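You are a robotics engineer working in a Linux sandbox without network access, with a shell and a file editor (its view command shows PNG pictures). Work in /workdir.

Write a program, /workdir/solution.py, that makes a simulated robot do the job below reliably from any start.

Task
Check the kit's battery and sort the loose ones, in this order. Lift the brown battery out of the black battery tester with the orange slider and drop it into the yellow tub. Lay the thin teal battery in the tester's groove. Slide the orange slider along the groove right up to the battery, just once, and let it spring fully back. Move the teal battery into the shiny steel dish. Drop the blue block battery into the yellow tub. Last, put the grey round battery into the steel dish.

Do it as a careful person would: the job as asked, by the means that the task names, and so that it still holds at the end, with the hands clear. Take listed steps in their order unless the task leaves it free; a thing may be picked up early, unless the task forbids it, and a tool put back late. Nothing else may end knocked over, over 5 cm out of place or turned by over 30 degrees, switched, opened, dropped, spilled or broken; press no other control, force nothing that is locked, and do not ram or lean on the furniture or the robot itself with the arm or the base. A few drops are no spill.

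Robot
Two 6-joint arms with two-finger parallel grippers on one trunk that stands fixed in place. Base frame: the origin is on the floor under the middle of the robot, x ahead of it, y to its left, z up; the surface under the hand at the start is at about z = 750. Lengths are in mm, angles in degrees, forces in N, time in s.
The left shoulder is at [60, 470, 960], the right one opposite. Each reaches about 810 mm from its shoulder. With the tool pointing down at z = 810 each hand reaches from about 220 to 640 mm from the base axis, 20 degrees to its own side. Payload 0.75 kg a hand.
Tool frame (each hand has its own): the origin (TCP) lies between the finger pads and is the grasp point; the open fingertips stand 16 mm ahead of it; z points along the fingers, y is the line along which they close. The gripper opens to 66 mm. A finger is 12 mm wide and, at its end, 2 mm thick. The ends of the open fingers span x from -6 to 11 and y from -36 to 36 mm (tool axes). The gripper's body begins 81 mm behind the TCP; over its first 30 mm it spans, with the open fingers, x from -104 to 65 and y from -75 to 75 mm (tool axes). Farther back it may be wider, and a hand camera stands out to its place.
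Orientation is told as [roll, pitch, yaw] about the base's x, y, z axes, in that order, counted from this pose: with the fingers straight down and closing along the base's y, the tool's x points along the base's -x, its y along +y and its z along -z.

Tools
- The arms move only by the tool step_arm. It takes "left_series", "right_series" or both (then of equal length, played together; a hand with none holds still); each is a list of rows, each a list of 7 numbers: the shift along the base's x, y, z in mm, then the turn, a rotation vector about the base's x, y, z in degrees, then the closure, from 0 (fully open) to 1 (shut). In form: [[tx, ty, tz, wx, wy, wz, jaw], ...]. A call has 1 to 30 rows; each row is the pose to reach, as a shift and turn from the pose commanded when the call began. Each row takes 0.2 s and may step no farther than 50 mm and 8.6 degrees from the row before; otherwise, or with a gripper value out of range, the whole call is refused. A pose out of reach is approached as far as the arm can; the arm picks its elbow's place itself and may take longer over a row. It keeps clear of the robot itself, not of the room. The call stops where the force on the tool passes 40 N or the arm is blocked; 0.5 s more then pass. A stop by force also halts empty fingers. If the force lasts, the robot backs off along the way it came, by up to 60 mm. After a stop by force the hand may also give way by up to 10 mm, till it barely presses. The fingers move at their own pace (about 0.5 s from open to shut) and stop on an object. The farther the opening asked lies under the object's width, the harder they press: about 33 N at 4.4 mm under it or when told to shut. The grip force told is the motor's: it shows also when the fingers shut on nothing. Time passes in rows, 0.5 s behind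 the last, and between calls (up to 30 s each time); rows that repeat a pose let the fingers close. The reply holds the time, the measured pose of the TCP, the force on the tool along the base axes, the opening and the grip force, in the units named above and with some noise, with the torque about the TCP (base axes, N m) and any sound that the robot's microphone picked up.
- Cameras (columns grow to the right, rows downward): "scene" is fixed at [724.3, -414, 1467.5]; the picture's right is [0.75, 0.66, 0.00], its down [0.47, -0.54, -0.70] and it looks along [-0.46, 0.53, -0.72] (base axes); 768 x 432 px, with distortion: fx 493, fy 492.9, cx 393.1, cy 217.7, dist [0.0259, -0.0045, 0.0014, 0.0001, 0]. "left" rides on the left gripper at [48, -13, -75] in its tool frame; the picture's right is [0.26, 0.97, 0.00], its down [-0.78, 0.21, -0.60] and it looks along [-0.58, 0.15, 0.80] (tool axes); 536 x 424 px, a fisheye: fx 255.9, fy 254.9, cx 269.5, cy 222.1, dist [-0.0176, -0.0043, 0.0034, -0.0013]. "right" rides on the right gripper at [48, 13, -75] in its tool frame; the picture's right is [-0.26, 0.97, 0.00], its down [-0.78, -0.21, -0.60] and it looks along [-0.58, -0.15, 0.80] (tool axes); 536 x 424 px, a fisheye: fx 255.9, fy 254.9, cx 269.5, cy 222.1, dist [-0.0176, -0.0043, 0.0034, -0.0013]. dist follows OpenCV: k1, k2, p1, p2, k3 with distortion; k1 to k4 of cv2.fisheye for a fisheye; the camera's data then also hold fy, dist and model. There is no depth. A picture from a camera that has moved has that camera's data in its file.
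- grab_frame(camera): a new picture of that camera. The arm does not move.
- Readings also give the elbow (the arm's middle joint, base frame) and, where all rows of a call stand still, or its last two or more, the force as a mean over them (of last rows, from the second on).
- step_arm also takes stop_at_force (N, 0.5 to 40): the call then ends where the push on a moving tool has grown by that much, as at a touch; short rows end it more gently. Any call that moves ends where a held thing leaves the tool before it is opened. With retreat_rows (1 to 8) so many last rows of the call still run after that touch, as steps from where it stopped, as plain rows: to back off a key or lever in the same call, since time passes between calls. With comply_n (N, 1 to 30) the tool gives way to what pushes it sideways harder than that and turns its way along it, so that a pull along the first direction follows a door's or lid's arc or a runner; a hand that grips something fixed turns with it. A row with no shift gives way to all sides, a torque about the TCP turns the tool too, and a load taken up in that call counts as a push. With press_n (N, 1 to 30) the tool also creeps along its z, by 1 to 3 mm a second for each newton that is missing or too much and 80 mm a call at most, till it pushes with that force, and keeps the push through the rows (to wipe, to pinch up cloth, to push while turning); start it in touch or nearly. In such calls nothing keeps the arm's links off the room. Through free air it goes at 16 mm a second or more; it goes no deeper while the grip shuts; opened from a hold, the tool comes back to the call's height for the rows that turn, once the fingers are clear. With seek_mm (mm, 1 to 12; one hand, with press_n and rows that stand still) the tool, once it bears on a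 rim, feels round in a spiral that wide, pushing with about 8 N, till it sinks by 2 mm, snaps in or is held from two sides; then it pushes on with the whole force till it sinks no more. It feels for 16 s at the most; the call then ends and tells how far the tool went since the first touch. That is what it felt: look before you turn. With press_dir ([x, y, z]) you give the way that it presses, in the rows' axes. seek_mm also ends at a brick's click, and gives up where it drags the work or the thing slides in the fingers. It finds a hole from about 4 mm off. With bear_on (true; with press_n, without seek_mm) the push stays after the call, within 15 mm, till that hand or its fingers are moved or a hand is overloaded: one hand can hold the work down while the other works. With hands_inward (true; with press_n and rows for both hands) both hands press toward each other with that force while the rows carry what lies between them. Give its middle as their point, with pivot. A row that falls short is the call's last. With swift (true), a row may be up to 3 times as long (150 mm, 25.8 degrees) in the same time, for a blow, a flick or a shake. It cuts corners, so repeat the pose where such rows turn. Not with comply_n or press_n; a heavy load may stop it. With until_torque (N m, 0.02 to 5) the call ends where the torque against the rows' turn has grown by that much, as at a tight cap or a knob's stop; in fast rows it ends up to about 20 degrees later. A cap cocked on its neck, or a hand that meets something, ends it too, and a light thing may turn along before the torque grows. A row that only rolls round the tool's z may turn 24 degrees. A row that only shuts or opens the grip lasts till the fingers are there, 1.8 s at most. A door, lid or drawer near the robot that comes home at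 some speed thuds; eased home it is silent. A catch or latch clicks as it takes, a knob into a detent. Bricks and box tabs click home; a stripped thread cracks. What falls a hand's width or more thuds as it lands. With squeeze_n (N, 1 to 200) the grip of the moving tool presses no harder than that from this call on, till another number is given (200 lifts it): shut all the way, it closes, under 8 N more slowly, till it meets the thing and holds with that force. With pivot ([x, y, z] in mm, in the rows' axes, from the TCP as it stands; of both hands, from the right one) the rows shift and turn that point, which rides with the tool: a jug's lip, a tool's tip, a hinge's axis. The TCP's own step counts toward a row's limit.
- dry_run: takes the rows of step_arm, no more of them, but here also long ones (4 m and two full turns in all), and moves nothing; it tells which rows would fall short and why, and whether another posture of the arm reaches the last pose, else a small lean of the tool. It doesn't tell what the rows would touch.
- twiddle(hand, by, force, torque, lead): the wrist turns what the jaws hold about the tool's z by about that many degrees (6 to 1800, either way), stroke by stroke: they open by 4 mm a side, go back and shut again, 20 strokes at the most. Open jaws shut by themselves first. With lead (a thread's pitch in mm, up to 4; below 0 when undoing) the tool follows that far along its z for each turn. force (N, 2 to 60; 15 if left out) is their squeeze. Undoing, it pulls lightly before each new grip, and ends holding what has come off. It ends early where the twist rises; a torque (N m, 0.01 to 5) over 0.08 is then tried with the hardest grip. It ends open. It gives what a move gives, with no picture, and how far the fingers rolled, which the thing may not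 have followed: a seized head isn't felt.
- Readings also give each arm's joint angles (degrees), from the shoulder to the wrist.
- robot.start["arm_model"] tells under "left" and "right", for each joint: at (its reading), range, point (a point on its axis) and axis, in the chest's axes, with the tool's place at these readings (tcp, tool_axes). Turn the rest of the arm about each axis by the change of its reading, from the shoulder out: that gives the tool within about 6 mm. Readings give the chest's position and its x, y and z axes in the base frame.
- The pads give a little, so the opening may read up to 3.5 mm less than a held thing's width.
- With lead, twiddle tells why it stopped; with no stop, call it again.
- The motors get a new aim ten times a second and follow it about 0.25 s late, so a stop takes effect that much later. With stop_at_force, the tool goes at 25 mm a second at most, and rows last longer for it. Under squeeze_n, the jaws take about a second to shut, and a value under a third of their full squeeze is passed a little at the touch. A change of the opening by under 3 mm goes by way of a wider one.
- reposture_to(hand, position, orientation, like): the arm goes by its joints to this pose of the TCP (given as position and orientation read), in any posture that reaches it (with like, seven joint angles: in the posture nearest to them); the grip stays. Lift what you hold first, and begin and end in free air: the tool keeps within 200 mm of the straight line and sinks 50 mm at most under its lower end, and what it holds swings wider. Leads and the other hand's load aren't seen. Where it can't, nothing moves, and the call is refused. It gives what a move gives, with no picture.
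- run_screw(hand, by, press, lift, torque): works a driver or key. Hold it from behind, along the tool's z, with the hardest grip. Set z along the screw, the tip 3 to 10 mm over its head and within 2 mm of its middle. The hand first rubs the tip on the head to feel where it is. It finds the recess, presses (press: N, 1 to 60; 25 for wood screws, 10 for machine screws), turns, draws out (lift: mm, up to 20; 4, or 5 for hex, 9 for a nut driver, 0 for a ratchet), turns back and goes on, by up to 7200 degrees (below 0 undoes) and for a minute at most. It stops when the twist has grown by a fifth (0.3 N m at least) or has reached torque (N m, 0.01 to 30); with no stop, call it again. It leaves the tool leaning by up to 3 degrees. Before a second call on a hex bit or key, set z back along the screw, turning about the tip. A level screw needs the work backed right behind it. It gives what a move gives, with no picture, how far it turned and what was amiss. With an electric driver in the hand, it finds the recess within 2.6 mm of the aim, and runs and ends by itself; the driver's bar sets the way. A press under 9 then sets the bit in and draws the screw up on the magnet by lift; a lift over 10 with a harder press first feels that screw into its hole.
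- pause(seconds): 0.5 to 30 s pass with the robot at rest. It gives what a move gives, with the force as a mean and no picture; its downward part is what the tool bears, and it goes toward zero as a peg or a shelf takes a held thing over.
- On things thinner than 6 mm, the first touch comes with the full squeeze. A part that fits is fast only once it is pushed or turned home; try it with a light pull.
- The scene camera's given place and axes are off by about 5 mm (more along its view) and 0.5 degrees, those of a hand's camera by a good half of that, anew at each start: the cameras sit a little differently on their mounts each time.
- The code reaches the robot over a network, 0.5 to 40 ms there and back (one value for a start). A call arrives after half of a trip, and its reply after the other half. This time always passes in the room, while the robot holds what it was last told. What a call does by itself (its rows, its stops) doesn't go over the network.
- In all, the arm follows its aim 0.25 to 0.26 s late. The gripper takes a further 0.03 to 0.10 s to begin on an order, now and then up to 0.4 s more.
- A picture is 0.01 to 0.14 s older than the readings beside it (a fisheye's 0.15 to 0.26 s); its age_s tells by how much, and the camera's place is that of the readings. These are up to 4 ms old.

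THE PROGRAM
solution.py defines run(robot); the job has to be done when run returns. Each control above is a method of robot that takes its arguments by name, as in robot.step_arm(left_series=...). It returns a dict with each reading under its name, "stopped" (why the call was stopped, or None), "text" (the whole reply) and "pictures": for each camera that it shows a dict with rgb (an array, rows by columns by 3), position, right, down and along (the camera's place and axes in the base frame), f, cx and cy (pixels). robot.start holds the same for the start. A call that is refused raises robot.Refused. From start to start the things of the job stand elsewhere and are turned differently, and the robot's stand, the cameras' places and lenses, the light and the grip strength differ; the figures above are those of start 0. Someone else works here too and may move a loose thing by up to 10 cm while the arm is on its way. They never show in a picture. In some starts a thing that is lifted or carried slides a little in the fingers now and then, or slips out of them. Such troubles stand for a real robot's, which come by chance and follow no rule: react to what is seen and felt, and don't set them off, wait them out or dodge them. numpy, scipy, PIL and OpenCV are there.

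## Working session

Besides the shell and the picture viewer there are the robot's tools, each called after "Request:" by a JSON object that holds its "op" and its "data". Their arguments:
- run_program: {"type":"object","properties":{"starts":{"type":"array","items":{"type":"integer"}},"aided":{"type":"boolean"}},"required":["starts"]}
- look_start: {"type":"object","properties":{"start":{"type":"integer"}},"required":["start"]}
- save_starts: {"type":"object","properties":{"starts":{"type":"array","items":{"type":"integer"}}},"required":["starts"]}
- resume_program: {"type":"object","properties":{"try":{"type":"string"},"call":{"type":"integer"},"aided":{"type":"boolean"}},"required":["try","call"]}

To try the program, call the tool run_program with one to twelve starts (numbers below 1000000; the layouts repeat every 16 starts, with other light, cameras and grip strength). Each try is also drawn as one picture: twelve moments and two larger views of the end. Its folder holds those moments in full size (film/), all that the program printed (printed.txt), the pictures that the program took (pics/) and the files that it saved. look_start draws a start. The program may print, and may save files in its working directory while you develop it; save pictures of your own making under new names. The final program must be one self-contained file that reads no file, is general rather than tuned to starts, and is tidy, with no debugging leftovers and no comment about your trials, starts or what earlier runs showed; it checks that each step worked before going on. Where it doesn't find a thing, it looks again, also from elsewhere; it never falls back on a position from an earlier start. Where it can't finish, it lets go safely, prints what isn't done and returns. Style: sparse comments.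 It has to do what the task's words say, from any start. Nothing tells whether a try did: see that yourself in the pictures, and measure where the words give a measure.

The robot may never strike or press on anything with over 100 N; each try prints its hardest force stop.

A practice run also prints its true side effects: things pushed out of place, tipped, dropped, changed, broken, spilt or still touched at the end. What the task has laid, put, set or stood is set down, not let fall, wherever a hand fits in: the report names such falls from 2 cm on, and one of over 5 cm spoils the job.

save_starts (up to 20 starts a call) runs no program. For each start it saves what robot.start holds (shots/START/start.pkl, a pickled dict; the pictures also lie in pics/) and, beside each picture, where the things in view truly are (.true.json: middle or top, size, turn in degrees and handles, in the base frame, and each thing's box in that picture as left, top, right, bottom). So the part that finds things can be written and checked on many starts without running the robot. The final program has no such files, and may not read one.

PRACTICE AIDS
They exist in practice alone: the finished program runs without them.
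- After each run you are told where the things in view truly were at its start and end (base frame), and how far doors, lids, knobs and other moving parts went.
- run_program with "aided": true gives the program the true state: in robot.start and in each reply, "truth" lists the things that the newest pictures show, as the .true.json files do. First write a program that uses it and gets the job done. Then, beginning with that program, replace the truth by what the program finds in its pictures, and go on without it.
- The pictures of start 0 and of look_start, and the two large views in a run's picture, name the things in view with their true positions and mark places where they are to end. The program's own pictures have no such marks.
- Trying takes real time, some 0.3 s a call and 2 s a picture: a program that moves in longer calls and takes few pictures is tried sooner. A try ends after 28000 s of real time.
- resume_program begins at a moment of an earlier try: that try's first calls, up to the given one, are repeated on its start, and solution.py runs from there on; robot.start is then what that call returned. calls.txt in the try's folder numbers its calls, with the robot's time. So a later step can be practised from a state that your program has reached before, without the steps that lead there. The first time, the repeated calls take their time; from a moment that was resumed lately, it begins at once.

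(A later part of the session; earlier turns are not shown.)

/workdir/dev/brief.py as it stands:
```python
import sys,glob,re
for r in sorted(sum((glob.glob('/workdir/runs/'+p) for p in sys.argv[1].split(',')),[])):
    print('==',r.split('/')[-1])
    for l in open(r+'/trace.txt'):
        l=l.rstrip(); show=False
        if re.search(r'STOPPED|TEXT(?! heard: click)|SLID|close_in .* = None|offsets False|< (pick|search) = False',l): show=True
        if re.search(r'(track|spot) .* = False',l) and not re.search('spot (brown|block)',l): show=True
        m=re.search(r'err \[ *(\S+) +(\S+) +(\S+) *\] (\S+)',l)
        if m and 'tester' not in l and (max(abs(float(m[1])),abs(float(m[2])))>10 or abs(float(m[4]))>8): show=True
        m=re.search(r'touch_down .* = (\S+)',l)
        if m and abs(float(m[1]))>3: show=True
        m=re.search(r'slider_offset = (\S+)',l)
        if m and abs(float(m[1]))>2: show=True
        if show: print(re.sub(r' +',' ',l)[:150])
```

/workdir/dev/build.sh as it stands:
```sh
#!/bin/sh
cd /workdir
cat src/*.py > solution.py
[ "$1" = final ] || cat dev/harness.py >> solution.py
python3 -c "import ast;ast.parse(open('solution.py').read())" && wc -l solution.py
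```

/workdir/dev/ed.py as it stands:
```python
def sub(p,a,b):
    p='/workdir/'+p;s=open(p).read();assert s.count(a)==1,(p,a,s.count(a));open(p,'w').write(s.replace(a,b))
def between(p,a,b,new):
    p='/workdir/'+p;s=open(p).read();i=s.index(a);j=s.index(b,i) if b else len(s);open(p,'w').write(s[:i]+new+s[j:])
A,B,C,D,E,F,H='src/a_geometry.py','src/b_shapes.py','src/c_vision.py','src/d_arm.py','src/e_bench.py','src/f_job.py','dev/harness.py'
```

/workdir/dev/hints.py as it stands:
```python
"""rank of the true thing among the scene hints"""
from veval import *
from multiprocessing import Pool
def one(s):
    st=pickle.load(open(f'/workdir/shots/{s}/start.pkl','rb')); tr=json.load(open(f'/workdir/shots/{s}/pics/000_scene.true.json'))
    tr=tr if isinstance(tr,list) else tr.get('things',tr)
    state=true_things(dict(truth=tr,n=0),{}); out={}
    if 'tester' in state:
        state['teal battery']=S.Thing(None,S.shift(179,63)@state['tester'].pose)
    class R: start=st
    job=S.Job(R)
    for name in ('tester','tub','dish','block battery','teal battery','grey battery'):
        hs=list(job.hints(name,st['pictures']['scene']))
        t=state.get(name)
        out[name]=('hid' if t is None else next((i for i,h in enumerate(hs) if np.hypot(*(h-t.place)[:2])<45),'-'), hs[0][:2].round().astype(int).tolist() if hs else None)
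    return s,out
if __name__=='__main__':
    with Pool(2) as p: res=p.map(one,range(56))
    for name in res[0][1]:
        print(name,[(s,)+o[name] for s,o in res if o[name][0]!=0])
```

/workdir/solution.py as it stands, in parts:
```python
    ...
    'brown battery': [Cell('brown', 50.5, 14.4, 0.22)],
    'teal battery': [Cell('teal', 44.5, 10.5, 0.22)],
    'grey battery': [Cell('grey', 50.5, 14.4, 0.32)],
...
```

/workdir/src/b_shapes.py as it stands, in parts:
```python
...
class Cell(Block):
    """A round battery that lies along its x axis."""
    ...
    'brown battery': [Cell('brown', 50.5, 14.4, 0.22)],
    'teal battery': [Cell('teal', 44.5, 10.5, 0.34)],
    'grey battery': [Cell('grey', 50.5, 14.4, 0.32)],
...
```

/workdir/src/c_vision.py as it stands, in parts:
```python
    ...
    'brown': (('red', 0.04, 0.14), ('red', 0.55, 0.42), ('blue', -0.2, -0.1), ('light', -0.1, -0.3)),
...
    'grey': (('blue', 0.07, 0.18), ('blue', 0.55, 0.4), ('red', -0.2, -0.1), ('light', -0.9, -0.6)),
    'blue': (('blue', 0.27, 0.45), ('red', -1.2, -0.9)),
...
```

```bash
cd /workdir/dev && cat > /tmp/e.py <<'EOF'
from ed import *
between(C,"    'teal': (('red'","    'grey': (('blue'","""    'teal': (('red', -0.06, -0.18), ('red', -1.05, -0.8), ('green', 0.02, 0.12), ('blue', -0.09, 0.0),
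             ('blue', 0.31, 0.21), ('light', 0.1, -0.15)),
""")
sub(B,"Cell('teal', 44.5, 10.5, 0.22)","Cell('teal', 44.5, 10.5, 0.34)")
EOF
PYTHONPATH=. python3 /tmp/e.py; (TOL=14 python3 veval.py teal '026*,025*' 6 2>&1 | tail -10 | cut -c1-160) & (python3 sweep.py 2>&1 | tail -12 | cut -c1-200); wait; python3 hints.py
```

```text
Traceback (most recent call last):
  File "/workdir/dev/sweep.py", line 26, in <module>
    for key in sys.argv[1].split(','):
               ~~~~~~~~^^^
IndexError: list index out of range
0 025s21 38 d235 a32 spot [-3.  12.2  0.2 -0.5] 0.60 track [99. 99. 99. 99.]
1 025s21 109 d201 a30 spot [3.2 8.1 0.2 0. ] 0.66 track [99. 99. 99. 99.]
2 025s21 111 d199 a40 spot [3.2 7.8 0.2 0.5] 0.65 track [99. 99. 99. 99.]
3 025s21 147 d89 a29 spot [1.3 6.8 0.2 0.5] 0.64 track [99. 99. 99. 99.]
4 025s21 152 d190 a32 spot [ 2.6  7.2  0.2 -0.5] 0.71 track [99. 99. 99. 99.]
5 025s21 161 d121 a23 spot [-10.9   8.2   0.2  -3.5] 0.63 track [-6.1  7.2  0.2 -6.1]
spot n 156 miss 0 wrong 3 mean [ 0.4 -0.1 -0.2 -0.7] sd [3.5 6.  0.8 1. ] max [16.1 19.6  1.8  3.5]
track n 156 miss 16 wrong 0 mean [ 0.9 -0.   0.1 -0.8] sd [2.4 4.4 0.3 1.6] max [ 9.6 10.6  1.7 10.2]
scores [0.34, 0.44, 0.61, 0.64] time 0.75
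tester []
tub []
dish []
block battery []
teal battery []
grey battery []
```

```bash
cd /workdir/dev && python3 sweep.py teal 2>&1 | tail -8 | cut -c1-200; cd .. && dev/build.sh
```

```text
teal pos [[0.62, 0.59, 0.66, 0.59], [0.53, 0.66, 0.59, 0.55], [0.67, 0.6, 0.65, 0.6, 0.21], [0.65, 0.54, 0.69, 0.64]] 
   neg ['0.18 [400  19]', '0.13 [ 658 -159]', '0.13 [ 620 -118]', '0.12 [ 600 -112]', '0.09 [588 -48]', '0.08 [368  77]', '0.06 [402  25]']
1584 solution.py
```

Request:
{"op": "run_program", "data": {"starts": [59,63,64,65,66,67,68,69], "aided": true}}

```text
start 59: the program ran to its end; ended at 325 s after 186 calls; force stops 0; side effects: none; picture: runs/027_start59/film.png
truly, at the start (base frame, mm): double-a battery middle [370.0, 111.0, 771.0], turned -90.0 degrees; spent battery tub middle [345.0, -80.0, 785.0], turned -90.0 degrees; triple-a battery middle [549.0, 174.0, 755.0], turned -90.0 degrees; tester groove top [370.0, 111.0, 764.0], turned -90.0 degrees; tester slider middle [370.0, 78.0, 773.0], slid to -0.0 (shut 0.0, open 14.0); steel parts dish middle [569.0, 59.0, 758.0], turned 74.0 degrees; block battery middle [307.0, 214.0, 774.0], turned 102.0 degrees; rechargeable battery middle [351.0, 249.0, 757.0], turned 103.0 degrees; double-a battery middle [325.0, -80.0, 760.0], turned -82.0 degrees; triple-a battery middle [348.0, -83.0, 758.0], turned -99.0 degrees; triple-a battery middle [368.0, -74.0, 758.0], turned -86.0 degrees; drilled plywood offcut middle [465.0, -162.0, 754.0], turned -8.0 degrees; battery tester middle [360.0, 110.0, 764.0], turned -90.0 degrees; red holder lead middle [476.0, 236.0, 751.0]; black motor lead middle [501.0, 335.0, 751.0]; red motor lead middle [502.0, 341.0, 751.0]
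truly, at the end (base frame, mm): double-a battery middle [324.0, -84.0, 760.0], turned -90.0 degrees; spent battery tub middle [345.0, -80.0, 785.0], turned -90.0 degrees; triple-a battery middle [566.0, 80.0, 757.0], turned -17.0 degrees; tester groove top [368.0, 107.0, 764.0], turned -91.0 degrees; tester slider middle [368.0, 73.0, 773.0], slid to -0.0 (shut 0.0, open 14.0); steel parts dish middle [570.0, 62.0, 758.0], turned 74.0 degrees; block battery middle [354.0, -93.0, 769.0], turned 89.0 degrees; rechargeable battery middle [564.0, 36.0, 759.0], turned -16.0 degrees; microfibre cloth middle [292.0, -482.0, 753.0], its own corners [[189.0, -375.0, 753.0], [183.0, -579.0, 753.0], [389.0, -586.0, 753.0], [395.0, -381.0, 754.0]], 100% lying open; sponge middle [480.0, -410.0, 766.0]; red motor lead middle [502.0, 341.0, 751.0]; black motor lead middle [501.0, 335.0, 751.0]; large pulley middle [515.0, 306.0, 751.0], turned -103.0 degrees; drive belt middle [520.0, 306.0, 751.0]; round motor middle [546.0, 333.0, 756.0], turned -90.0 degrees; small pulley middle [531.0, 301.0, 752.0], turned -103.0 degrees
truly, parts that move: tester slider slides from 0 (shut) to 14 (open) mm: -0 at the start, -0 to 12.7 on the way, -0 at the end; connector lever seven turns from 0 (shut) to 16 (open) degrees: -0 at the start, -0 to -0 on the way, -0 at the end; connector lever five turns from 0 (shut) to 16 (open) degrees: -0 at the start, -0 to -0 on the way, -0 at the end; holder second spring slides from 0 (shut) to 9 (open) mm: -0 at the start, -0 to -0 on the way, -0 at the end; round motor shaft turns from 0 (shut) to 360 (open) degrees: -0 at the start, -0 to -0 on the way, -0 at the end; connector lever eight turns from 0 (shut) to 16 (open) degrees: -0 at the start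, -0 to -0 on the way, -0 at the end; sprung jaw slides from 0 (shut) to 3 (open) mm: -0 at the start, -0 to -0 on the way, -0 at the end; connector lever six turns from 0 (shut) to 16 (open) degrees: -0 at the start, -0 to -0 on the way, -0 at the end

start 63: the program ran to its end; ended at 284 s after 175 calls; force stops 0; side effects: none; picture: runs/027_start63/film.png
truly, at the start (base frame, mm): double-a battery middle [370.0, 111.0, 771.0], turned -90.0 degrees; spent battery tub middle [345.0, -80.0, 785.0], turned -90.0 degrees; triple-a battery middle [549.0, 174.0, 755.0], turned -90.0 degrees; tester groove top [370.0, 111.0, 764.0], turned -90.0 degrees; tester slider middle [370.0, 78.0, 773.0], slid to -0.0 (shut 0.0, open 14.0); steel parts dish middle [492.0, 45.0, 758.0], turned 82.0 degrees; block battery middle [272.0, 208.0, 774.0], turned -95.0 degrees; rechargeable battery middle [373.0, 228.0, 757.0], turned -63.0 degrees; double-a battery middle [325.0, -80.0, 760.0], turned -82.0 degrees; triple-a battery middle [368.0, -74.0, 758.0], turned -86.0 degrees; triple-a battery middle [348.0, -83.0, 758.0], turned -99.0 degrees; battery tester middle [360.0, 110.0, 764.0], turned -90.0 degrees; drilled plywood offcut middle [465.0, -162.0, 754.0], turned -8.0 degrees; red holder lead middle [476.0, 236.0, 751.0]; test jig middle [595.0, -95.0, 764.0], turned -94.0 degrees; sprung jaw middle [601.0, -124.0, 767.0], slid to -0.0 (shut 0.0, open 3.0)
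truly, at the end (base frame, mm): double-a battery middle [328.0, -92.0, 760.0], turned -100.0 degrees; spent battery tub middle [345.0, -80.0, 785.0], turned -90.0 degrees; triple-a battery middle [496.0, 64.0, 757.0], turned -38.0 degrees; tester groove top [377.0, 110.0, 764.0], turned -89.0 degrees; tester slider middle [377.0, 76.0, 773.0], slid to -0.0 (shut 0.0, open 14.0); steel parts dish middle [492.0, 44.0, 758.0], turned 82.0 degrees; block battery middle [361.0, -99.0, 769.0], turned -104.0 degrees; rechargeable battery middle [480.0, 26.0, 759.0], turned -68.0 degrees; microfibre cloth middle [292.0, -482.0, 753.0], its own corners [[189.0, -375.0, 753.0], [183.0, -579.0, 753.0], [389.0, -586.0, 753.0], [395.0, -381.0, 754.0]], 100% lying open; sponge middle [480.0, -410.0, 766.0]; red motor lead middle [501.0, 341.0, 751.0]; black motor lead middle [501.0, 335.0, 751.0]; dynamo crank middle [457.0, 737.0, 818.0], turned to 0.0 degrees (shut 0.0, open 360.0); large pulley middle [515.0, 306.0, 751.0], turned -103.0 degrees; propeller middle [589.0, 621.0, 810.0], turned -82.0 degrees; drive belt middle [520.0, 306.0, 751.0]
truly, parts that move: tester slider slides from 0 (shut) to 14 (open) mm: -0 at the start, -0 to 12.7 on the way, -0 at the end; sprung jaw slides from 0 (shut) to 3 (open) mm: -0 at the start, -0 to -0 on the way, -0 at the end; connector lever seven turns from 0 (shut) to 16 (open) degrees: -0 at the start, -0 to -0 on the way, -0 at the end; connector lever five turns from 0 (shut) to 16 (open) degrees: -0 at the start, -0 to -0 on the way, -0 at the end; holder second spring slides from 0 (shut) to 9 (open) mm: -0 at the start, -0 to -0 on the way, -0 at the end; dynamo crank turns from 0 (shut) to 360 (open) degrees: 0 at the start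, 0 to 0 on the way, 0 at the end; round motor shaft turns from 0 (shut) to 360 (open) degrees: -0 at the start, -0 to -0 on the way, -0 at the end; connector lever eight turns from 0 (shut) to 16 (open) degrees: -0 at the start, -0 to -0 on the way, -0 at the end

start 64: the program ran to its end; ended at 325 s after 182 calls; force stops 0; side effects: none; picture: runs/027_start64/film.png
truly, at the start (base frame, mm): double-a battery middle [370.0, 61.0, 771.0], turned -90.0 degrees; spent battery tub middle [345.0, -130.0, 785.0], turned -90.0 degrees; triple-a battery middle [549.0, 124.0, 755.0], turned -90.0 degrees; tester groove top [370.0, 61.0, 764.0], turned -90.0 degrees; tester slider middle [370.0, 28.0, 773.0], slid to -0.0 (shut 0.0, open 14.0); steel parts dish middle [473.0, -78.0, 758.0], turned -20.0 degrees; block battery middle [304.0, 170.0, 774.0], turned -7.0 degrees; rechargeable battery middle [374.0, 313.0, 757.0], turned -90.0 degrees; double-a battery middle [325.0, -130.0, 760.0], turned -82.0 degrees; triple-a battery middle [368.0, -124.0, 758.0], turned -86.0 degrees; triple-a battery middle [348.0, -133.0, 758.0], turned -99.0 degrees; battery tester middle [360.0, 60.0, 764.0], turned -90.0 degrees; drilled plywood offcut middle [465.0, -212.0, 754.0], turned -8.0 degrees; red holder lead middle [476.0, 186.0, 751.0]; test jig middle [595.0, -145.0, 764.0], turned -94.0 degrees; black holder lead middle [505.0, 164.0, 751.0]
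truly, at the end (base frame, mm): double-a battery middle [328.0, -121.0, 760.0], turned -86.0 degrees; spent battery tub middle [345.0, -130.0, 785.0], turned -90.0 degrees; triple-a battery middle [519.0, -92.0, 757.0], turned -110.0 degrees; tester groove top [381.0, 62.0, 764.0], turned -86.0 degrees; tester slider middle [383.0, 29.0, 773.0], slid to -0.0 (shut 0.0, open 14.0); steel parts dish middle [475.0, -76.0, 758.0], turned -20.0 degrees; block battery middle [356.0, -114.0, 766.0], turned -6.0 degrees; rechargeable battery middle [460.0, -72.0, 759.0], turned -50.0 degrees; microfibre cloth middle [292.0, -532.0, 753.0], its own corners [[189.0, -425.0, 753.0], [183.0, -629.0, 753.0], [389.0, -636.0, 753.0], [395.0, -431.0, 754.0]], 100% lying open; sponge middle [480.0, -460.0, 766.0]; red motor lead middle [501.0, 291.0, 751.0]; black motor lead middle [501.0, 285.0, 751.0]; drilled plywood offcut middle [465.0, -212.0, 754.0], turned -8.0 degrees; large pulley middle [515.0, 256.0, 751.0], turned -103.0 degrees; round motor middle [546.0, 283.0, 756.0], turned -90.0 degrees; drive belt middle [520.0, 256.0, 751.0]
truly, parts that move: tester slider slides from 0 (shut) to 14 (open) mm: -0 at the start, -0 to 12.7 on the way, -0 at the end; holder second spring slides from 0 (shut) to 9 (open) mm: -0 at the start, -0 to -0 on the way, -0 at the end; connector lever seven turns from 0 (shut) to 16 (open) degrees: -0 at the start, -0 to -0 on the way, -0 at the end; connector lever five turns from 0 (shut) to 16 (open) degrees: -0 at the start, -0 to -0 on the way, -0 at the end; connector lever eight turns from 0 (shut) to 16 (open) degrees: -0 at the start, -0 to -0 on the way, -0 at the end; fan switch turns from -14 (shut) to 14 (open) degrees: -14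 at the start, -14 to -14 on the way, -14 at the end; round motor shaft turns from 0 (shut) to 360 (open) degrees: -0 at the start, -0 to -0 on the way, -0 at the end; sprung jaw slides from 0 (shut) to 3 (open) mm: -0 at the start, -0 to -0 on the way, -0 at the end

start 65: the program ran to its end; ended at 307 s after 177 calls; force stops 0; side effects: none; picture: runs/027_start65/film.png
truly, at the start (base frame, mm): double-a battery middle [370.0, 61.0, 771.0], turned -90.0 degrees; spent battery tub middle [345.0, -130.0, 785.0], turned -90.0 degrees; triple-a battery middle [549.0, 124.0, 755.0], turned -90.0 degrees; tester groove top [370.0, 61.0, 764.0], turned -90.0 degrees; tester slider middle [370.0, 28.0, 773.0], slid to -0.0 (shut 0.0, open 14.0); steel parts dish middle [473.0, -4.0, 758.0], turned 104.0 degrees; block battery middle [285.0, 159.0, 774.0], turned -76.0 degrees; rechargeable battery middle [373.0, 257.0, 757.0], turned -165.0 degrees; triple-a battery middle [368.0, -124.0, 758.0], turned -86.0 degrees; double-a battery middle [325.0, -130.0, 760.0], turned -82.0 degrees; triple-a battery middle [348.0, -133.0, 758.0], turned -99.0 degrees; battery tester middle [360.0, 60.0, 764.0], turned -90.0 degrees; drilled plywood offcut middle [465.0, -212.0, 754.0], turned -8.0 degrees; black motor lead middle [501.0, 285.0, 751.0]; red motor lead middle [501.0, 291.0, 751.0]; red holder lead middle [476.0, 186.0, 751.0]
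truly, at the end (base frame, mm): double-a battery middle [324.0, -117.0, 760.0], turned -90.0 degrees; spent battery tub middle [345.0, -130.0, 785.0], turned -90.0 degrees; triple-a battery middle [458.0, 12.0, 757.0], turned -106.0 degrees; tester groove top [380.0, 60.0, 764.0], turned -89.0 degrees; tester slider middle [380.0, 27.0, 773.0], slid to -0.0 (shut 0.0, open 14.0); steel parts dish middle [471.0, -4.0, 758.0], turned 105.0 degrees; block battery middle [342.0, -147.0, 767.0], turned -45.0 degrees; rechargeable battery middle [498.0, -25.0, 759.0], turned -105.0 degrees; microfibre cloth middle [292.0, -532.0, 753.0], its own corners [[189.0, -425.0, 753.0], [183.0, -629.0, 753.0], [389.0, -636.0, 753.0], [395.0, -431.0, 754.0]], 100% lying open; sponge middle [480.0, -460.0, 766.0]; red motor lead middle [501.0, 291.0, 751.0]; black motor lead middle [501.0, 285.0, 751.0]; fan switch middle [613.0, 477.0, 776.0], turned to -14.0 degrees (shut -14.0, open 14.0); black panel lead middle [586.0, 405.0, 751.0]; drilled plywood offcut middle [465.0, -212.0, 754.0], turned -8.0 degrees; large pulley middle [515.0, 256.0, 751.0], turned -103.0 degrees
truly, parts that move: tester slider slides from 0 (shut) to 14 (open) mm: -0 at the start, -0 to 12.7 on the way, -0 at the end; connector lever seven turns from 0 (shut) to 16 (open) degrees: -0 at the start, -0 to -0 on the way, -0 at the end; connector lever five turns from 0 (shut) to 16 (open) degrees: -0 at the start, -0 to -0 on the way, -0 at the end; holder second spring slides from 0 (shut) to 9 (open) mm: -0 at the start, -0 to -0 on the way, -0 at the end; round motor shaft turns from 0 (shut) to 360 (open) degrees: -0 at the start, -0 to -0 on the way, -0 at the end; connector lever eight turns from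 0 (shut) to 16 (open) degrees: -0 at the start, -0 to -0 on the way, -0 at the end; sprung jaw slides from 0 (shut) to 3 (open) mm: -0 at the start, -0 to -0 on the way, -0 at the end; dynamo crank turns from 0 (shut) to 360 (open) degrees: 0 at the start, 0 to 0 on the way, 0 at the end

start 66: the program ran to its end; ended at 291 s after 175 calls; force stops 0; side effects: none; picture: runs/027_start66/film.png
truly, at the start (base frame, mm): double-a battery middle [370.0, 111.0, 771.0], turned -90.0 degrees; spent battery tub middle [345.0, -80.0, 785.0], turned -90.0 degrees; triple-a battery middle [549.0, 174.0, 755.0], turned -90.0 degrees; tester groove top [370.0, 111.0, 764.0], turned -90.0 degrees; tester slider middle [370.0, 78.0, 773.0], slid to -0.0 (shut 0.0, open 14.0); steel parts dish middle [478.0, 45.0, 758.0], turned 119.0 degrees; block battery middle [295.0, 188.0, 774.0], turned 122.0 degrees; rechargeable battery middle [345.0, 354.0, 757.0], turned -53.0 degrees; triple-a battery middle [368.0, -74.0, 758.0], turned -86.0 degrees; double-a battery middle [325.0, -80.0, 760.0], turned -82.0 degrees; triple-a battery middle [348.0, -83.0, 758.0], turned -99.0 degrees; battery tester middle [360.0, 110.0, 764.0], turned -90.0 degrees; drilled plywood offcut middle [465.0, -162.0, 754.0], turned -8.0 degrees; red holder lead middle [476.0, 236.0, 751.0]; black holder lead middle [505.0, 214.0, 751.0]; test jig middle [595.0, -95.0, 764.0], turned -94.0 degrees
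truly, at the end (base frame, mm): double-a battery middle [326.0, -81.0, 760.0], turned -84.0 degrees; spent battery tub middle [345.0, -80.0, 785.0], turned -90.0 degrees; triple-a battery middle [459.0, 55.0, 757.0], turned -91.0 degrees; tester slider middle [373.0, 75.0, 773.0], slid to -0.0 (shut 0.0, open 14.0); steel parts dish middle [479.0, 44.0, 758.0], turned 119.0 degrees; block battery middle [343.0, -87.0, 770.0], turned 100.0 degrees; rechargeable battery middle [500.0, 31.0, 759.0], turned 90.0 degrees; microfibre cloth middle [292.0, -482.0, 753.0], its own corners [[189.0, -375.0, 753.0], [183.0, -579.0, 753.0], [389.0, -586.0, 753.0], [395.0, -381.0, 754.0]], 100% lying open; sponge middle [480.0, -410.0, 766.0]; red motor lead middle [502.0, 341.0, 751.0]; black motor lead middle [501.0, 335.0, 751.0]; dynamo crank middle [457.0, 737.0, 818.0], turned to 0.0 degrees (shut 0.0, open 360.0); large pulley middle [515.0, 306.0, 751.0], turned -103.0 degrees; drive belt middle [520.0, 306.0, 751.0]; round motor middle [546.0, 333.0, 756.0], turned -90.0 degrees; propeller middle [589.0, 621.0, 810.0], turned -82.0 degrees
truly, parts that move: tester slider slides from 0 (shut) to 14 (open) mm: -0 at the start, -0 to 12.7 on the way, -0 at the end; connector lever seven turns from 0 (shut) to 16 (open) degrees: -0 at the start, -0 to -0 on the way, -0 at the end; connector lever five turns from 0 (shut) to 16 (open) degrees: -0 at the start, -0 to -0 on the way, -0 at the end; round motor shaft turns from 0 (shut) to 360 (open) degrees: -0 at the start, -0 to -0 on the way, -0 at the end; holder second spring slides from 0 (shut) to 9 (open) mm: -0 at the start, -0 to -0 on the way, -0 at the end; connector lever eight turns from 0 (shut) to 16 (open)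 degrees: -0 at the start, -0 to -0 on the way, -0 at the end; connector lever six turns from 0 (shut) to 16 (open) degrees: -0 at the start, -0 to -0 on the way, -0 at the end; sprung jaw slides from 0 (shut) to 3 (open) mm: -0 at the start, -0 to -0 on the way, -0 at the end

start 67: the program ran to its end; ended at 367 s after 202 calls; force stops 0; side effects: none; picture: runs/027_start67/film.png
truly, at the start (base frame, mm): double-a battery middle [370.0, 61.0, 771.0], turned -90.0 degrees; spent battery tub middle [345.0, -130.0, 785.0], turned -90.0 degrees; triple-a battery middle [549.0, 124.0, 755.0], turned -90.0 degrees; tester groove top [370.0, 61.0, 764.0], turned -90.0 degrees; tester slider middle [370.0, 28.0, 773.0], slid to -0.0 (shut 0.0, open 14.0); steel parts dish middle [559.0, 8.0, 758.0], turned -116.0 degrees; block battery middle [309.0, 138.0, 774.0], turned -127.0 degrees; rechargeable battery middle [382.0, 299.0, 757.0], turned -98.0 degrees; double-a battery middle [325.0, -130.0, 760.0], turned -82.0 degrees; triple-a battery middle [348.0, -133.0, 758.0], turned -99.0 degrees; triple-a battery middle [368.0, -124.0, 758.0], turned -86.0 degrees; battery tester middle [360.0, 60.0, 764.0], turned -90.0 degrees; red holder lead middle [476.0, 186.0, 751.0]; large pulley middle [515.0, 256.0, 751.0], turned -103.0 degrees; black holder lead middle [505.0, 164.0, 751.0]; drive belt middle [520.0, 256.0, 751.0]
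truly, at the end (base frame, mm): double-a battery middle [334.0, -122.0, 760.0], turned -83.0 degrees; spent battery tub middle [345.0, -130.0, 785.0], turned -90.0 degrees; triple-a battery middle [558.0, 29.0, 757.0], turned -26.0 degrees; tester groove top [383.0, 57.0, 764.0], turned -88.0 degrees; tester slider middle [384.0, 24.0, 773.0], slid to -0.0 (shut 0.0, open 14.0); steel parts dish middle [560.0, 7.0, 758.0], turned -116.0 degrees; block battery middle [356.0, -135.0, 777.0], turned -175.0 degrees; rechargeable battery middle [545.0, -10.0, 759.0], turned -26.0 degrees; microfibre cloth middle [292.0, -532.0, 753.0], its own corners [[189.0, -425.0, 753.0], [183.0, -629.0, 753.0], [389.0, -636.0, 753.0], [395.0, -431.0, 754.0]], 100% lying open; sponge middle [480.0, -460.0, 766.0]; dynamo crank middle [457.0, 687.0, 818.0], turned to 0.0 degrees (shut 0.0, open 360.0); propeller middle [589.0, 571.0, 810.0], turned -82.0 degrees; hand dynamo middle [460.0, 720.0, 773.0], turned -95.0 degrees; fan switch middle [613.0, 477.0, 776.0], turned to -14.0 degrees (shut -14.0, open 14.0); black panel lead middle [586.0, 405.0, 751.0]; drilled plywood offcut middle [465.0, -212.0, 754.0], turned -8.0 degrees
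truly, parts that move: tester slider slides from 0 (shut) to 14 (open) mm: -0 at the start, -0 to 12.7 on the way, -0 at the end; connector lever five turns from 0 (shut) to 16 (open) degrees: -0 at the start, -0 to -0 on the way, -0 at the end; holder second spring slides from 0 (shut) to 9 (open) mm: -0 at the start, -0 to -0 on the way, -0 at the end; connector lever seven turns from 0 (shut) to 16 (open) degrees: -0 at the start, -0 to -0 on the way, -0 at the end; dynamo crank turns from 0 (shut) to 360 (open) degrees: 0 at the start, 0 to 0 on the way, 0 at the end; fan switch turns from -14 (shut) to 14 (open) degrees: -14 at the start, -14 to -14 on the way, -14 at the end; sprung jaw slides from 0 (shut) to 3 (open) mm: -0 at the start, -0 to -0 on the way, -0 at the end; connector lever eight turns from 0 (shut) to 16 (open) degrees: -0 at the start, -0 to -0 on the way, -0 at the end

start 68: the program ran to its end; ended at 381 s after 206 calls; force stops 0; side effects: none; picture: runs/027_start68/film.png
truly, at the start (base frame, mm): double-a battery middle [420.0, 11.0, 771.0], turned -90.0 degrees; spent battery tub middle [395.0, -180.0, 785.0], turned -90.0 degrees; triple-a battery middle [599.0, 74.0, 755.0], turned -90.0 degrees; tester groove top [420.0, 11.0, 764.0], turned -90.0 degrees; tester slider middle [420.0, -22.0, 773.0], slid to -0.0 (shut 0.0, open 14.0); steel parts dish middle [517.0, -61.0, 758.0], turned 81.0 degrees; block battery middle [350.0, 93.0, 774.0], turned -9.0 degrees; rechargeable battery middle [410.0, 202.0, 757.0], turned -105.0 degrees; battery tester middle [410.0, 10.0, 764.0], turned -90.0 degrees; double-a battery middle [375.0, -180.0, 760.0], turned -82.0 degrees; triple-a battery middle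 [398.0, -183.0, 758.0], turned -99.0 degrees; triple-a battery middle [418.0, -174.0, 758.0], turned -86.0 degrees; red holder lead middle [526.0, 136.0, 751.0]; black holder lead middle [555.0, 114.0, 751.0]; black motor lead middle [551.0, 235.0, 751.0]; red motor lead middle [551.0, 241.0, 751.0]
truly, at the end (base frame, mm): double-a battery middle [410.0, -215.0, 760.0], turned 0.0 degrees; spent battery tub middle [395.0, -180.0, 785.0], turned -90.0 degrees; triple-a battery middle [522.0, -77.0, 757.0], turned -129.0 degrees; tester groove top [426.0, 17.0, 764.0], turned -89.0 degrees; tester slider middle [426.0, -17.0, 773.0], slid to -0.0 (shut 0.0, open 14.0); steel parts dish middle [515.0, -57.0, 758.0], turned 81.0 degrees; block battery middle [409.0, -193.0, 777.0], turned 40.0 degrees; rechargeable battery middle [511.0, -43.0, 759.0], turned -128.0 degrees; microfibre cloth middle [342.0, -582.0, 753.0], its own corners [[239.0, -475.0, 753.0], [233.0, -679.0, 753.0], [439.0, -686.0, 753.0], [445.0, -481.0, 754.0]], 100% lying open; dynamo crank middle [507.0, 637.0, 818.0], turned to 0.0 degrees (shut 0.0, open 360.0); sponge middle [530.0, -510.0, 766.0]; hand dynamo middle [510.0, 670.0, 773.0], turned -95.0 degrees; double-a battery middle [363.0, -182.0, 760.0], turned -85.0 degrees; triple-a battery middle [380.0, -180.0, 758.0], turned -98.0 degrees; propeller middle [639.0, 521.0, 810.0], turned -82.0 degrees; drilled plywood offcut middle [515.0, -262.0, 754.0], turned -8.0 degrees
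truly, parts that move: tester slider slides from 0 (shut) to 14 (open) mm: -0 at the start, -0 to 12.7 on the way, -0 at the end; connector lever seven turns from 0 (shut) to 16 (open) degrees: -0 at the start, -0 to -0 on the way, -0 at the end; holder second spring slides from 0 (shut) to 9 (open) mm: -0 at the start, -0 to -0 on the way, -0 at the end; connector lever five turns from 0 (shut) to 16 (open) degrees: -0 at the start, -0 to -0 on the way, -0 at the end; connector lever eight turns from 0 (shut) to 16 (open) degrees: -0 at the start, -0 to -0 on the way, -0 at the end; dynamo crank turns from 0 (shut) to 360 (open) degrees: 0 at the start, 0 to 0 on the way, 0 at the end; sprung jaw slides from 0 (shut) to 3 (open) mm: -0 at the start, -0 to -0 on the way, -0 at the end; connector lever six turns from 0 (shut) to 16 (open) degrees: -0 at the start, -0 to -0 on the way, -0 at the end

start 69: the program ran to its end; ended at 365 s after 205 calls; force stops 0; side effects: none; picture: runs/027_start69/film.png
truly, at the start (base frame, mm): double-a battery middle [370.0, 61.0, 771.0], turned -90.0 degrees; spent battery tub middle [345.0, -130.0, 785.0], turned -90.0 degrees; triple-a battery middle [549.0, 124.0, 755.0], turned -90.0 degrees; tester groove top [370.0, 61.0, 764.0], turned -90.0 degrees; tester slider middle [370.0, 28.0, 773.0], slid to -0.0 (shut 0.0, open 14.0); steel parts dish middle [475.0, -81.0, 758.0], turned 24.0 degrees; block battery middle [307.0, 145.0, 774.0], turned -27.0 degrees; rechargeable battery middle [357.0, 194.0, 757.0], turned 170.0 degrees; double-a battery middle [325.0, -130.0, 760.0], turned -82.0 degrees; triple-a battery middle [348.0, -133.0, 758.0], turned -99.0 degrees; triple-a battery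 middle [368.0, -124.0, 758.0], turned -86.0 degrees; battery tester middle [360.0, 60.0, 764.0], turned -90.0 degrees; drilled plywood offcut middle [465.0, -212.0, 754.0], turned -8.0 degrees; test jig middle [595.0, -145.0, 764.0], turned -94.0 degrees; sprung jaw middle [601.0, -174.0, 767.0], slid to -0.0 (shut 0.0, open 3.0); red holder lead middle [476.0, 186.0, 751.0]
truly, at the end (base frame, mm): double-a battery middle [324.0, -123.0, 760.0], turned -89.0 degrees; spent battery tub middle [345.0, -130.0, 785.0], turned -90.0 degrees; triple-a battery middle [498.0, -82.0, 757.0], turned -126.0 degrees; tester groove top [378.0, 65.0, 764.0], turned -91.0 degrees; tester slider middle [377.0, 31.0, 773.0], slid to -0.0 (shut 0.0, open 14.0); steel parts dish middle [475.0, -79.0, 758.0], turned 24.0 degrees; block battery middle [345.0, -146.0, 769.0], turned -90.0 degrees; rechargeable battery middle [455.0, -78.0, 759.0], turned 54.0 degrees; microfibre cloth middle [292.0, -532.0, 753.0], its own corners [[189.0, -425.0, 753.0], [183.0, -629.0, 753.0], [389.0, -636.0, 753.0], [395.0, -431.0, 754.0]], 100% lying open; sponge middle [480.0, -460.0, 766.0]; dynamo crank middle [457.0, 687.0, 818.0], turned to 0.0 degrees (shut 0.0, open 360.0); propeller middle [589.0, 571.0, 810.0], turned -82.0 degrees; hand dynamo middle [460.0, 720.0, 773.0], turned -95.0 degrees; fan switch middle [613.0, 477.0, 776.0], turned to -14.0 degrees (shut -14.0, open 14.0); drilled plywood offcut middle [465.0, -212.0, 754.0], turned -8.0 degrees; black panel lead middle [586.0, 405.0, 751.0]
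truly, parts that move: tester slider slides from 0 (shut) to 14 (open) mm: -0 at the start, -0 to 12.7 on the way, -0 at the end; sprung jaw slides from 0 (shut) to 3 (open) mm: -0 at the start, -0 to -0 on the way, -0 at the end; connector lever seven turns from 0 (shut) to 16 (open) degrees: -0 at the start, -0 to -0 on the way, -0 at the end; connector lever five turns from 0 (shut) to 16 (open) degrees: -0 at the start, -0 to -0 on the way, -0 at the end; holder second spring slides from 0 (shut) to 9 (open) mm: -0 at the start, -0 to -0 on the way, -0 at the end; dynamo crank turns from 0 (shut) to 360 (open) degrees: 0 at the start, 0 to 0 on the way, 0 at the end; round motor shaft turns from 0 (shut) to 360 (open) degrees: -0 at the start, -0 to -0 on the way, -0 at the end; fan switch turns from -14 (shut) to 14 (open) degrees: -14 at the start, -14 to -14 on the way, -14 at the end
```

```bash
cd /workdir; python3 dev/brief.py '027*' | head -150; grep -c "heard: click" runs/027*/trace.txt; ls runs | tail -12; wc -l src/*.py
```

```text
== 027_start59
 58.7 #26 spot dish = True <[582. 66.7 757.3] [73. 0. -0.]>0.88 err [13. 7.7 -0.7] -1 [0.8s]
 281.5 #168 track dish = False [0.0s]
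 281.5 #168 spot dish = False [0.2s]
== 027_start63
 59.2 #27 spot dish = True <[502.9 53.4 755. ] [81. 0. -0.]>0.81 err [10.9 8.4 -3. ] -1 [0.9s]
 81.8 #37 track brown battery = True <[359.6 109.9 770.7] [91. 0. -0.]>0.40 err [-10.4 -1.1 -0.3] 1 [0.2s]
 93.4 #45 track tub = True <[334.6 -82.7 783.5] [ 1. 0. -0.]>1.00 err [-10.4 -2.7 -1.5] 1 [0.0s]
 97.4 #49 track tub = True <[334.4 -81.5 783.9] [ 1. 0. -0.]>1.00 err [-10.6 -1.5 -1.1] 1 [0.1s]
 105.6 #55 track tub = True <[334.5 -82. 783.1] [ 1. 0. -0.]>1.00 err [-10.5 -2. -1.9] 1 [0.1s]
 208.7 #128 track block battery = True <[261.6 206.7 772.6] [86. 0. -0.]>0.78 err [-10.4 -1.3 -1.4] 1 [0.0s]
 213.4 #132 track block battery = True <[261.2 208.6 773.8] [86. 0. -0.]>0.79 err [-10.8 0.6 -0.2] 1 [0.1s]
 223.8 #139 track tub = True <[334.7 -82.5 783.6] [ 1. 0. -0.]>1.00 err [-10.3 -2.5 -1.4] 1 [0.0s]
 226.3 #142 track tub = True <[334.7 -82.1 783.6] [ 1. 0. -0.]>1.00 err [-10.3 -2.1 -1.4] 1 [0.1s]
 234.4 #148 track tub = True <[334.4 -82.8 785.2] [ 1. 0. -0.]>1.00 err [-10.6 -2.8 0.2] 1 [0.0s]
== 027_start64
 216.6 #124 STOPPED stopped in row 7 (right hand): the held thing left the tool; the commanded pose is now the measured one [-6.0, -4.6, 0.2]
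 311.4 #176 touch_down <[454.5 -74.1 770.3] [-53. -18. -22.]> = 3.39 [ 1.8 -2.9 3.4 -0.6 0.2 -0.1] [0.0s]
== 027_start65
 142.5 #73 SLID 2.0000000000000036
 291.0 #171 touch_down <[482.1 -17.6 766.4] [ 72. -4. -22.]> = 3.33 [ 1.3 -1.2 3.3 -0.4 -0. -0. ] [0.0s]
== 027_start66
== 027_start67
 353.5 #196 touch_down <[539.8 -5.1 770.5] [-28. -21. -22.]> = 6.12 [ 2.9 -2.1 6.1 -0.5 -0.4 -0.2] [0.0s]
== 027_start68
 359.0 #195 track dish = False [0.1s]
 359.0 #195 track dish = False [0.0s]
== 027_start69
 55.5 #25 spot tub = True <[ 355.8 -127.4 783.4] [89. 0. -0.]>0.72 err [10.8 2.6 -1.6] -1 [0.6s]
 58.4 #27 spot dish = True <[488.5 -76.5 755.6] [23. 0. -0.]>0.82 err [13.5 4.5 -2.4] -1 [0.9s]
 68.8 #30 spot block battery = True <[317.1 144.7 774.1] [154. 0. -0.]>0.60 err [10.1 -0.3 0.1] 1 [2.3s]
 81.0 #34 track brown battery = True <[380.4 68. 771.5] [89. 0. -0.]>0.33 err [10.4 7. 0.5] -1 [0.1s]
 81.0 #34 track block battery = True <[318.4 153. 772.8] [152. 0. -0.]>0.98 err [11.4 8. -1.2] -1 [0.1s]
 86.0 #38 track brown battery = True <[380.2 65.5 770. ] [89. 0. -0.]>0.32 err [10.2 4.5 -1. ] -1 [0.2s]
 97.9 #46 track tub = True <[ 356.9 -124.3 783.6] [89. 0. -0.]>1.00 err [11.9 5.7 -1.4] -1 [0.0s]
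 101.0 #49 track tub = True <[ 355.9 -124.2 784.2] [89. 0. -0.]>0.94 err [10.9 5.8 -0.8] -1 [0.0s]
 109.2 #55 track tub = True <[ 356.2 -124.9 783.6] [89. 0. -0.]>1.00 err [11.2 5.1 -1.4] -1 [0.1s]
 119.3 #59 spot teal battery = True <[559.8 124. 755.2] [90. 0. -0.]>0.66 err [10.8 0. 0.2] 0 [0.6s]
 123.2 #61 track teal battery = True <[559.5 124.5 755.2] [90. 0. -0.]>0.68 err [10.5 0.5 0.2] 0 [0.1s]
 128.2 #65 track teal battery = True <[559.8 124. 755.2] [90. 0. -0.]>0.62 err [10.8 0. 0.2] 0 [0.1s]
 157.6 #86 track teal battery = True <[384.5 60.4 769.1] [89. 0. -0.]>0.68 err [10.5 -0.6 0.1] -0 [0.1s]
 191.5 #106 track teal battery = True <[385.2 73.1 769.1] [88. 0. -0.]>0.68 err [10.2 5.1 0.1] -1 [0.1s]
 200.3 #111 track teal battery = True <[385.2 72.1 767.8] [88. 0. -0.]>0.58 err [10.2 4.1 -1.2] -1 [0.1s]
 212.1 #119 track dish = True <[486.9 -76.7 756.3] [23. 0. -0.]>0.92 err [11.9 4.3 -1.7] -1 [0.1s]
 215.8 #122 track dish = True <[486.1 -77.1 756.1] [23. 0. -0.]>0.95 err [11.1 3.9 -1.9] -1 [0.1s]
 226.5 #129 track dish = True <[487.7 -76. 756.3] [23. 0. -0.]>0.89 err [11.7 4. -1.7] -1 [0.0s]
 226.5 #129 spot teal battery = True <[510.5 -79. 755.2] [53. 0. -0.]>0.78 err [11.5 3. -1.8] -1 [0.5s]
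 234.8 #132 track block battery = True <[317.2 145.2 773.5] [152. 0. -0.]>0.91 err [10.2 0.2 -0.5] -1 [0.1s]
 250.6 #144 track tub = True <[ 357.2 -131.9 784.7] [91. 0. -0.]>0.85 err [12.2 -1.9 -0.3] 1 [0.0s]
 253.4 #147 track tub = True <[ 357.7 -130.6 783.4] [90. 0. -0.]>0.95 err [12.7 -0.6 -1.6] -0 [0.1s]
 260.8 #153 track tub = True <[ 355.7 -130.2 785.7] [90. 0. -0.]>1.00 err [10.7 -0.2 0.7] -0 [0.1s]
 275.7 #158 track grey battery = True <[367.1 195.3 757.2] [170. 0. -0.]>0.56 err [10.1 1.3 0.2] 0 [0.1s]
 325.0 #180 track grey battery = True <[300.6 4.8 757.2] [90. 0. -0.]>0.56 err [10.6 7.8 0.2] -1 [0.1s]
 344.6 #194 track dish = True <[488.7 -76.4 755.1] [23. 0. -0.]>0.98 err [12.7 3.6 -2.9] -1 [0.0s]
 344.6 #194 track dish = True <[488.7 -76.4 755.1] [23. 0. -0.]>0.98 err [12.7 3.6 -2.9] -1 [0.0s]
 344.6 #194 track teal battery = True <[510.3 -80.3 753.8] [53. 0. -0.]>0.59 err [11.3 1.7 -3.2] -1 [0.0s]
 348.4 #197 track dish = True <[487.1 -76.7 756.5] [23. 0. -0.]>0.95 err [11.1 3.3 -1.5] -1 [0.1s]
 358.6 #204 track dish = True <[487. -75.5 754.6] [23. 0. -0.]>1.00 err [12. 3.5 -3.4] -1 [0.1s]
 358.6 #204 track dish = True <[487. -75.5 754.6] [23. 0. -0.]>1.00 err [12. 3.5 -3.4] -1 [0.1s]
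 358.6 #204 spot_in_dish grey battery = True <[467. -74. 755.3] [53. 0. -0.]>0.78 err [12. 4. -3.7] -1 [0.1s]
 358.6 #204 spot grey battery = True <[467. -74. 755.3] [53. 0. -0.]>0.78 err [12. 4. -3.7] -1 [1.7s]
runs/027_start59/trace.txt:1
runs/027_start63/trace.txt:1
runs/027_start64/trace.txt:1
runs/027_start65/trace.txt:1
runs/027_start66/trace.txt:1
runs/027_start67/trace.txt:1
runs/027_start68/trace.txt:1
runs/027_start69/trace.txt:1
026_start60
026_start61
026_start62
026_start63
027_start59
027_start63
027_start64
027_start65
027_start66
027_start67
027_start68
027_start69
  172 src/a_geometry.py
  182 src/b_shapes.py
  293 src/c_vision.py
  244 src/d_arm.py
  244 src/e_bench.py
  339 src/f_job.py
 1474 total
```

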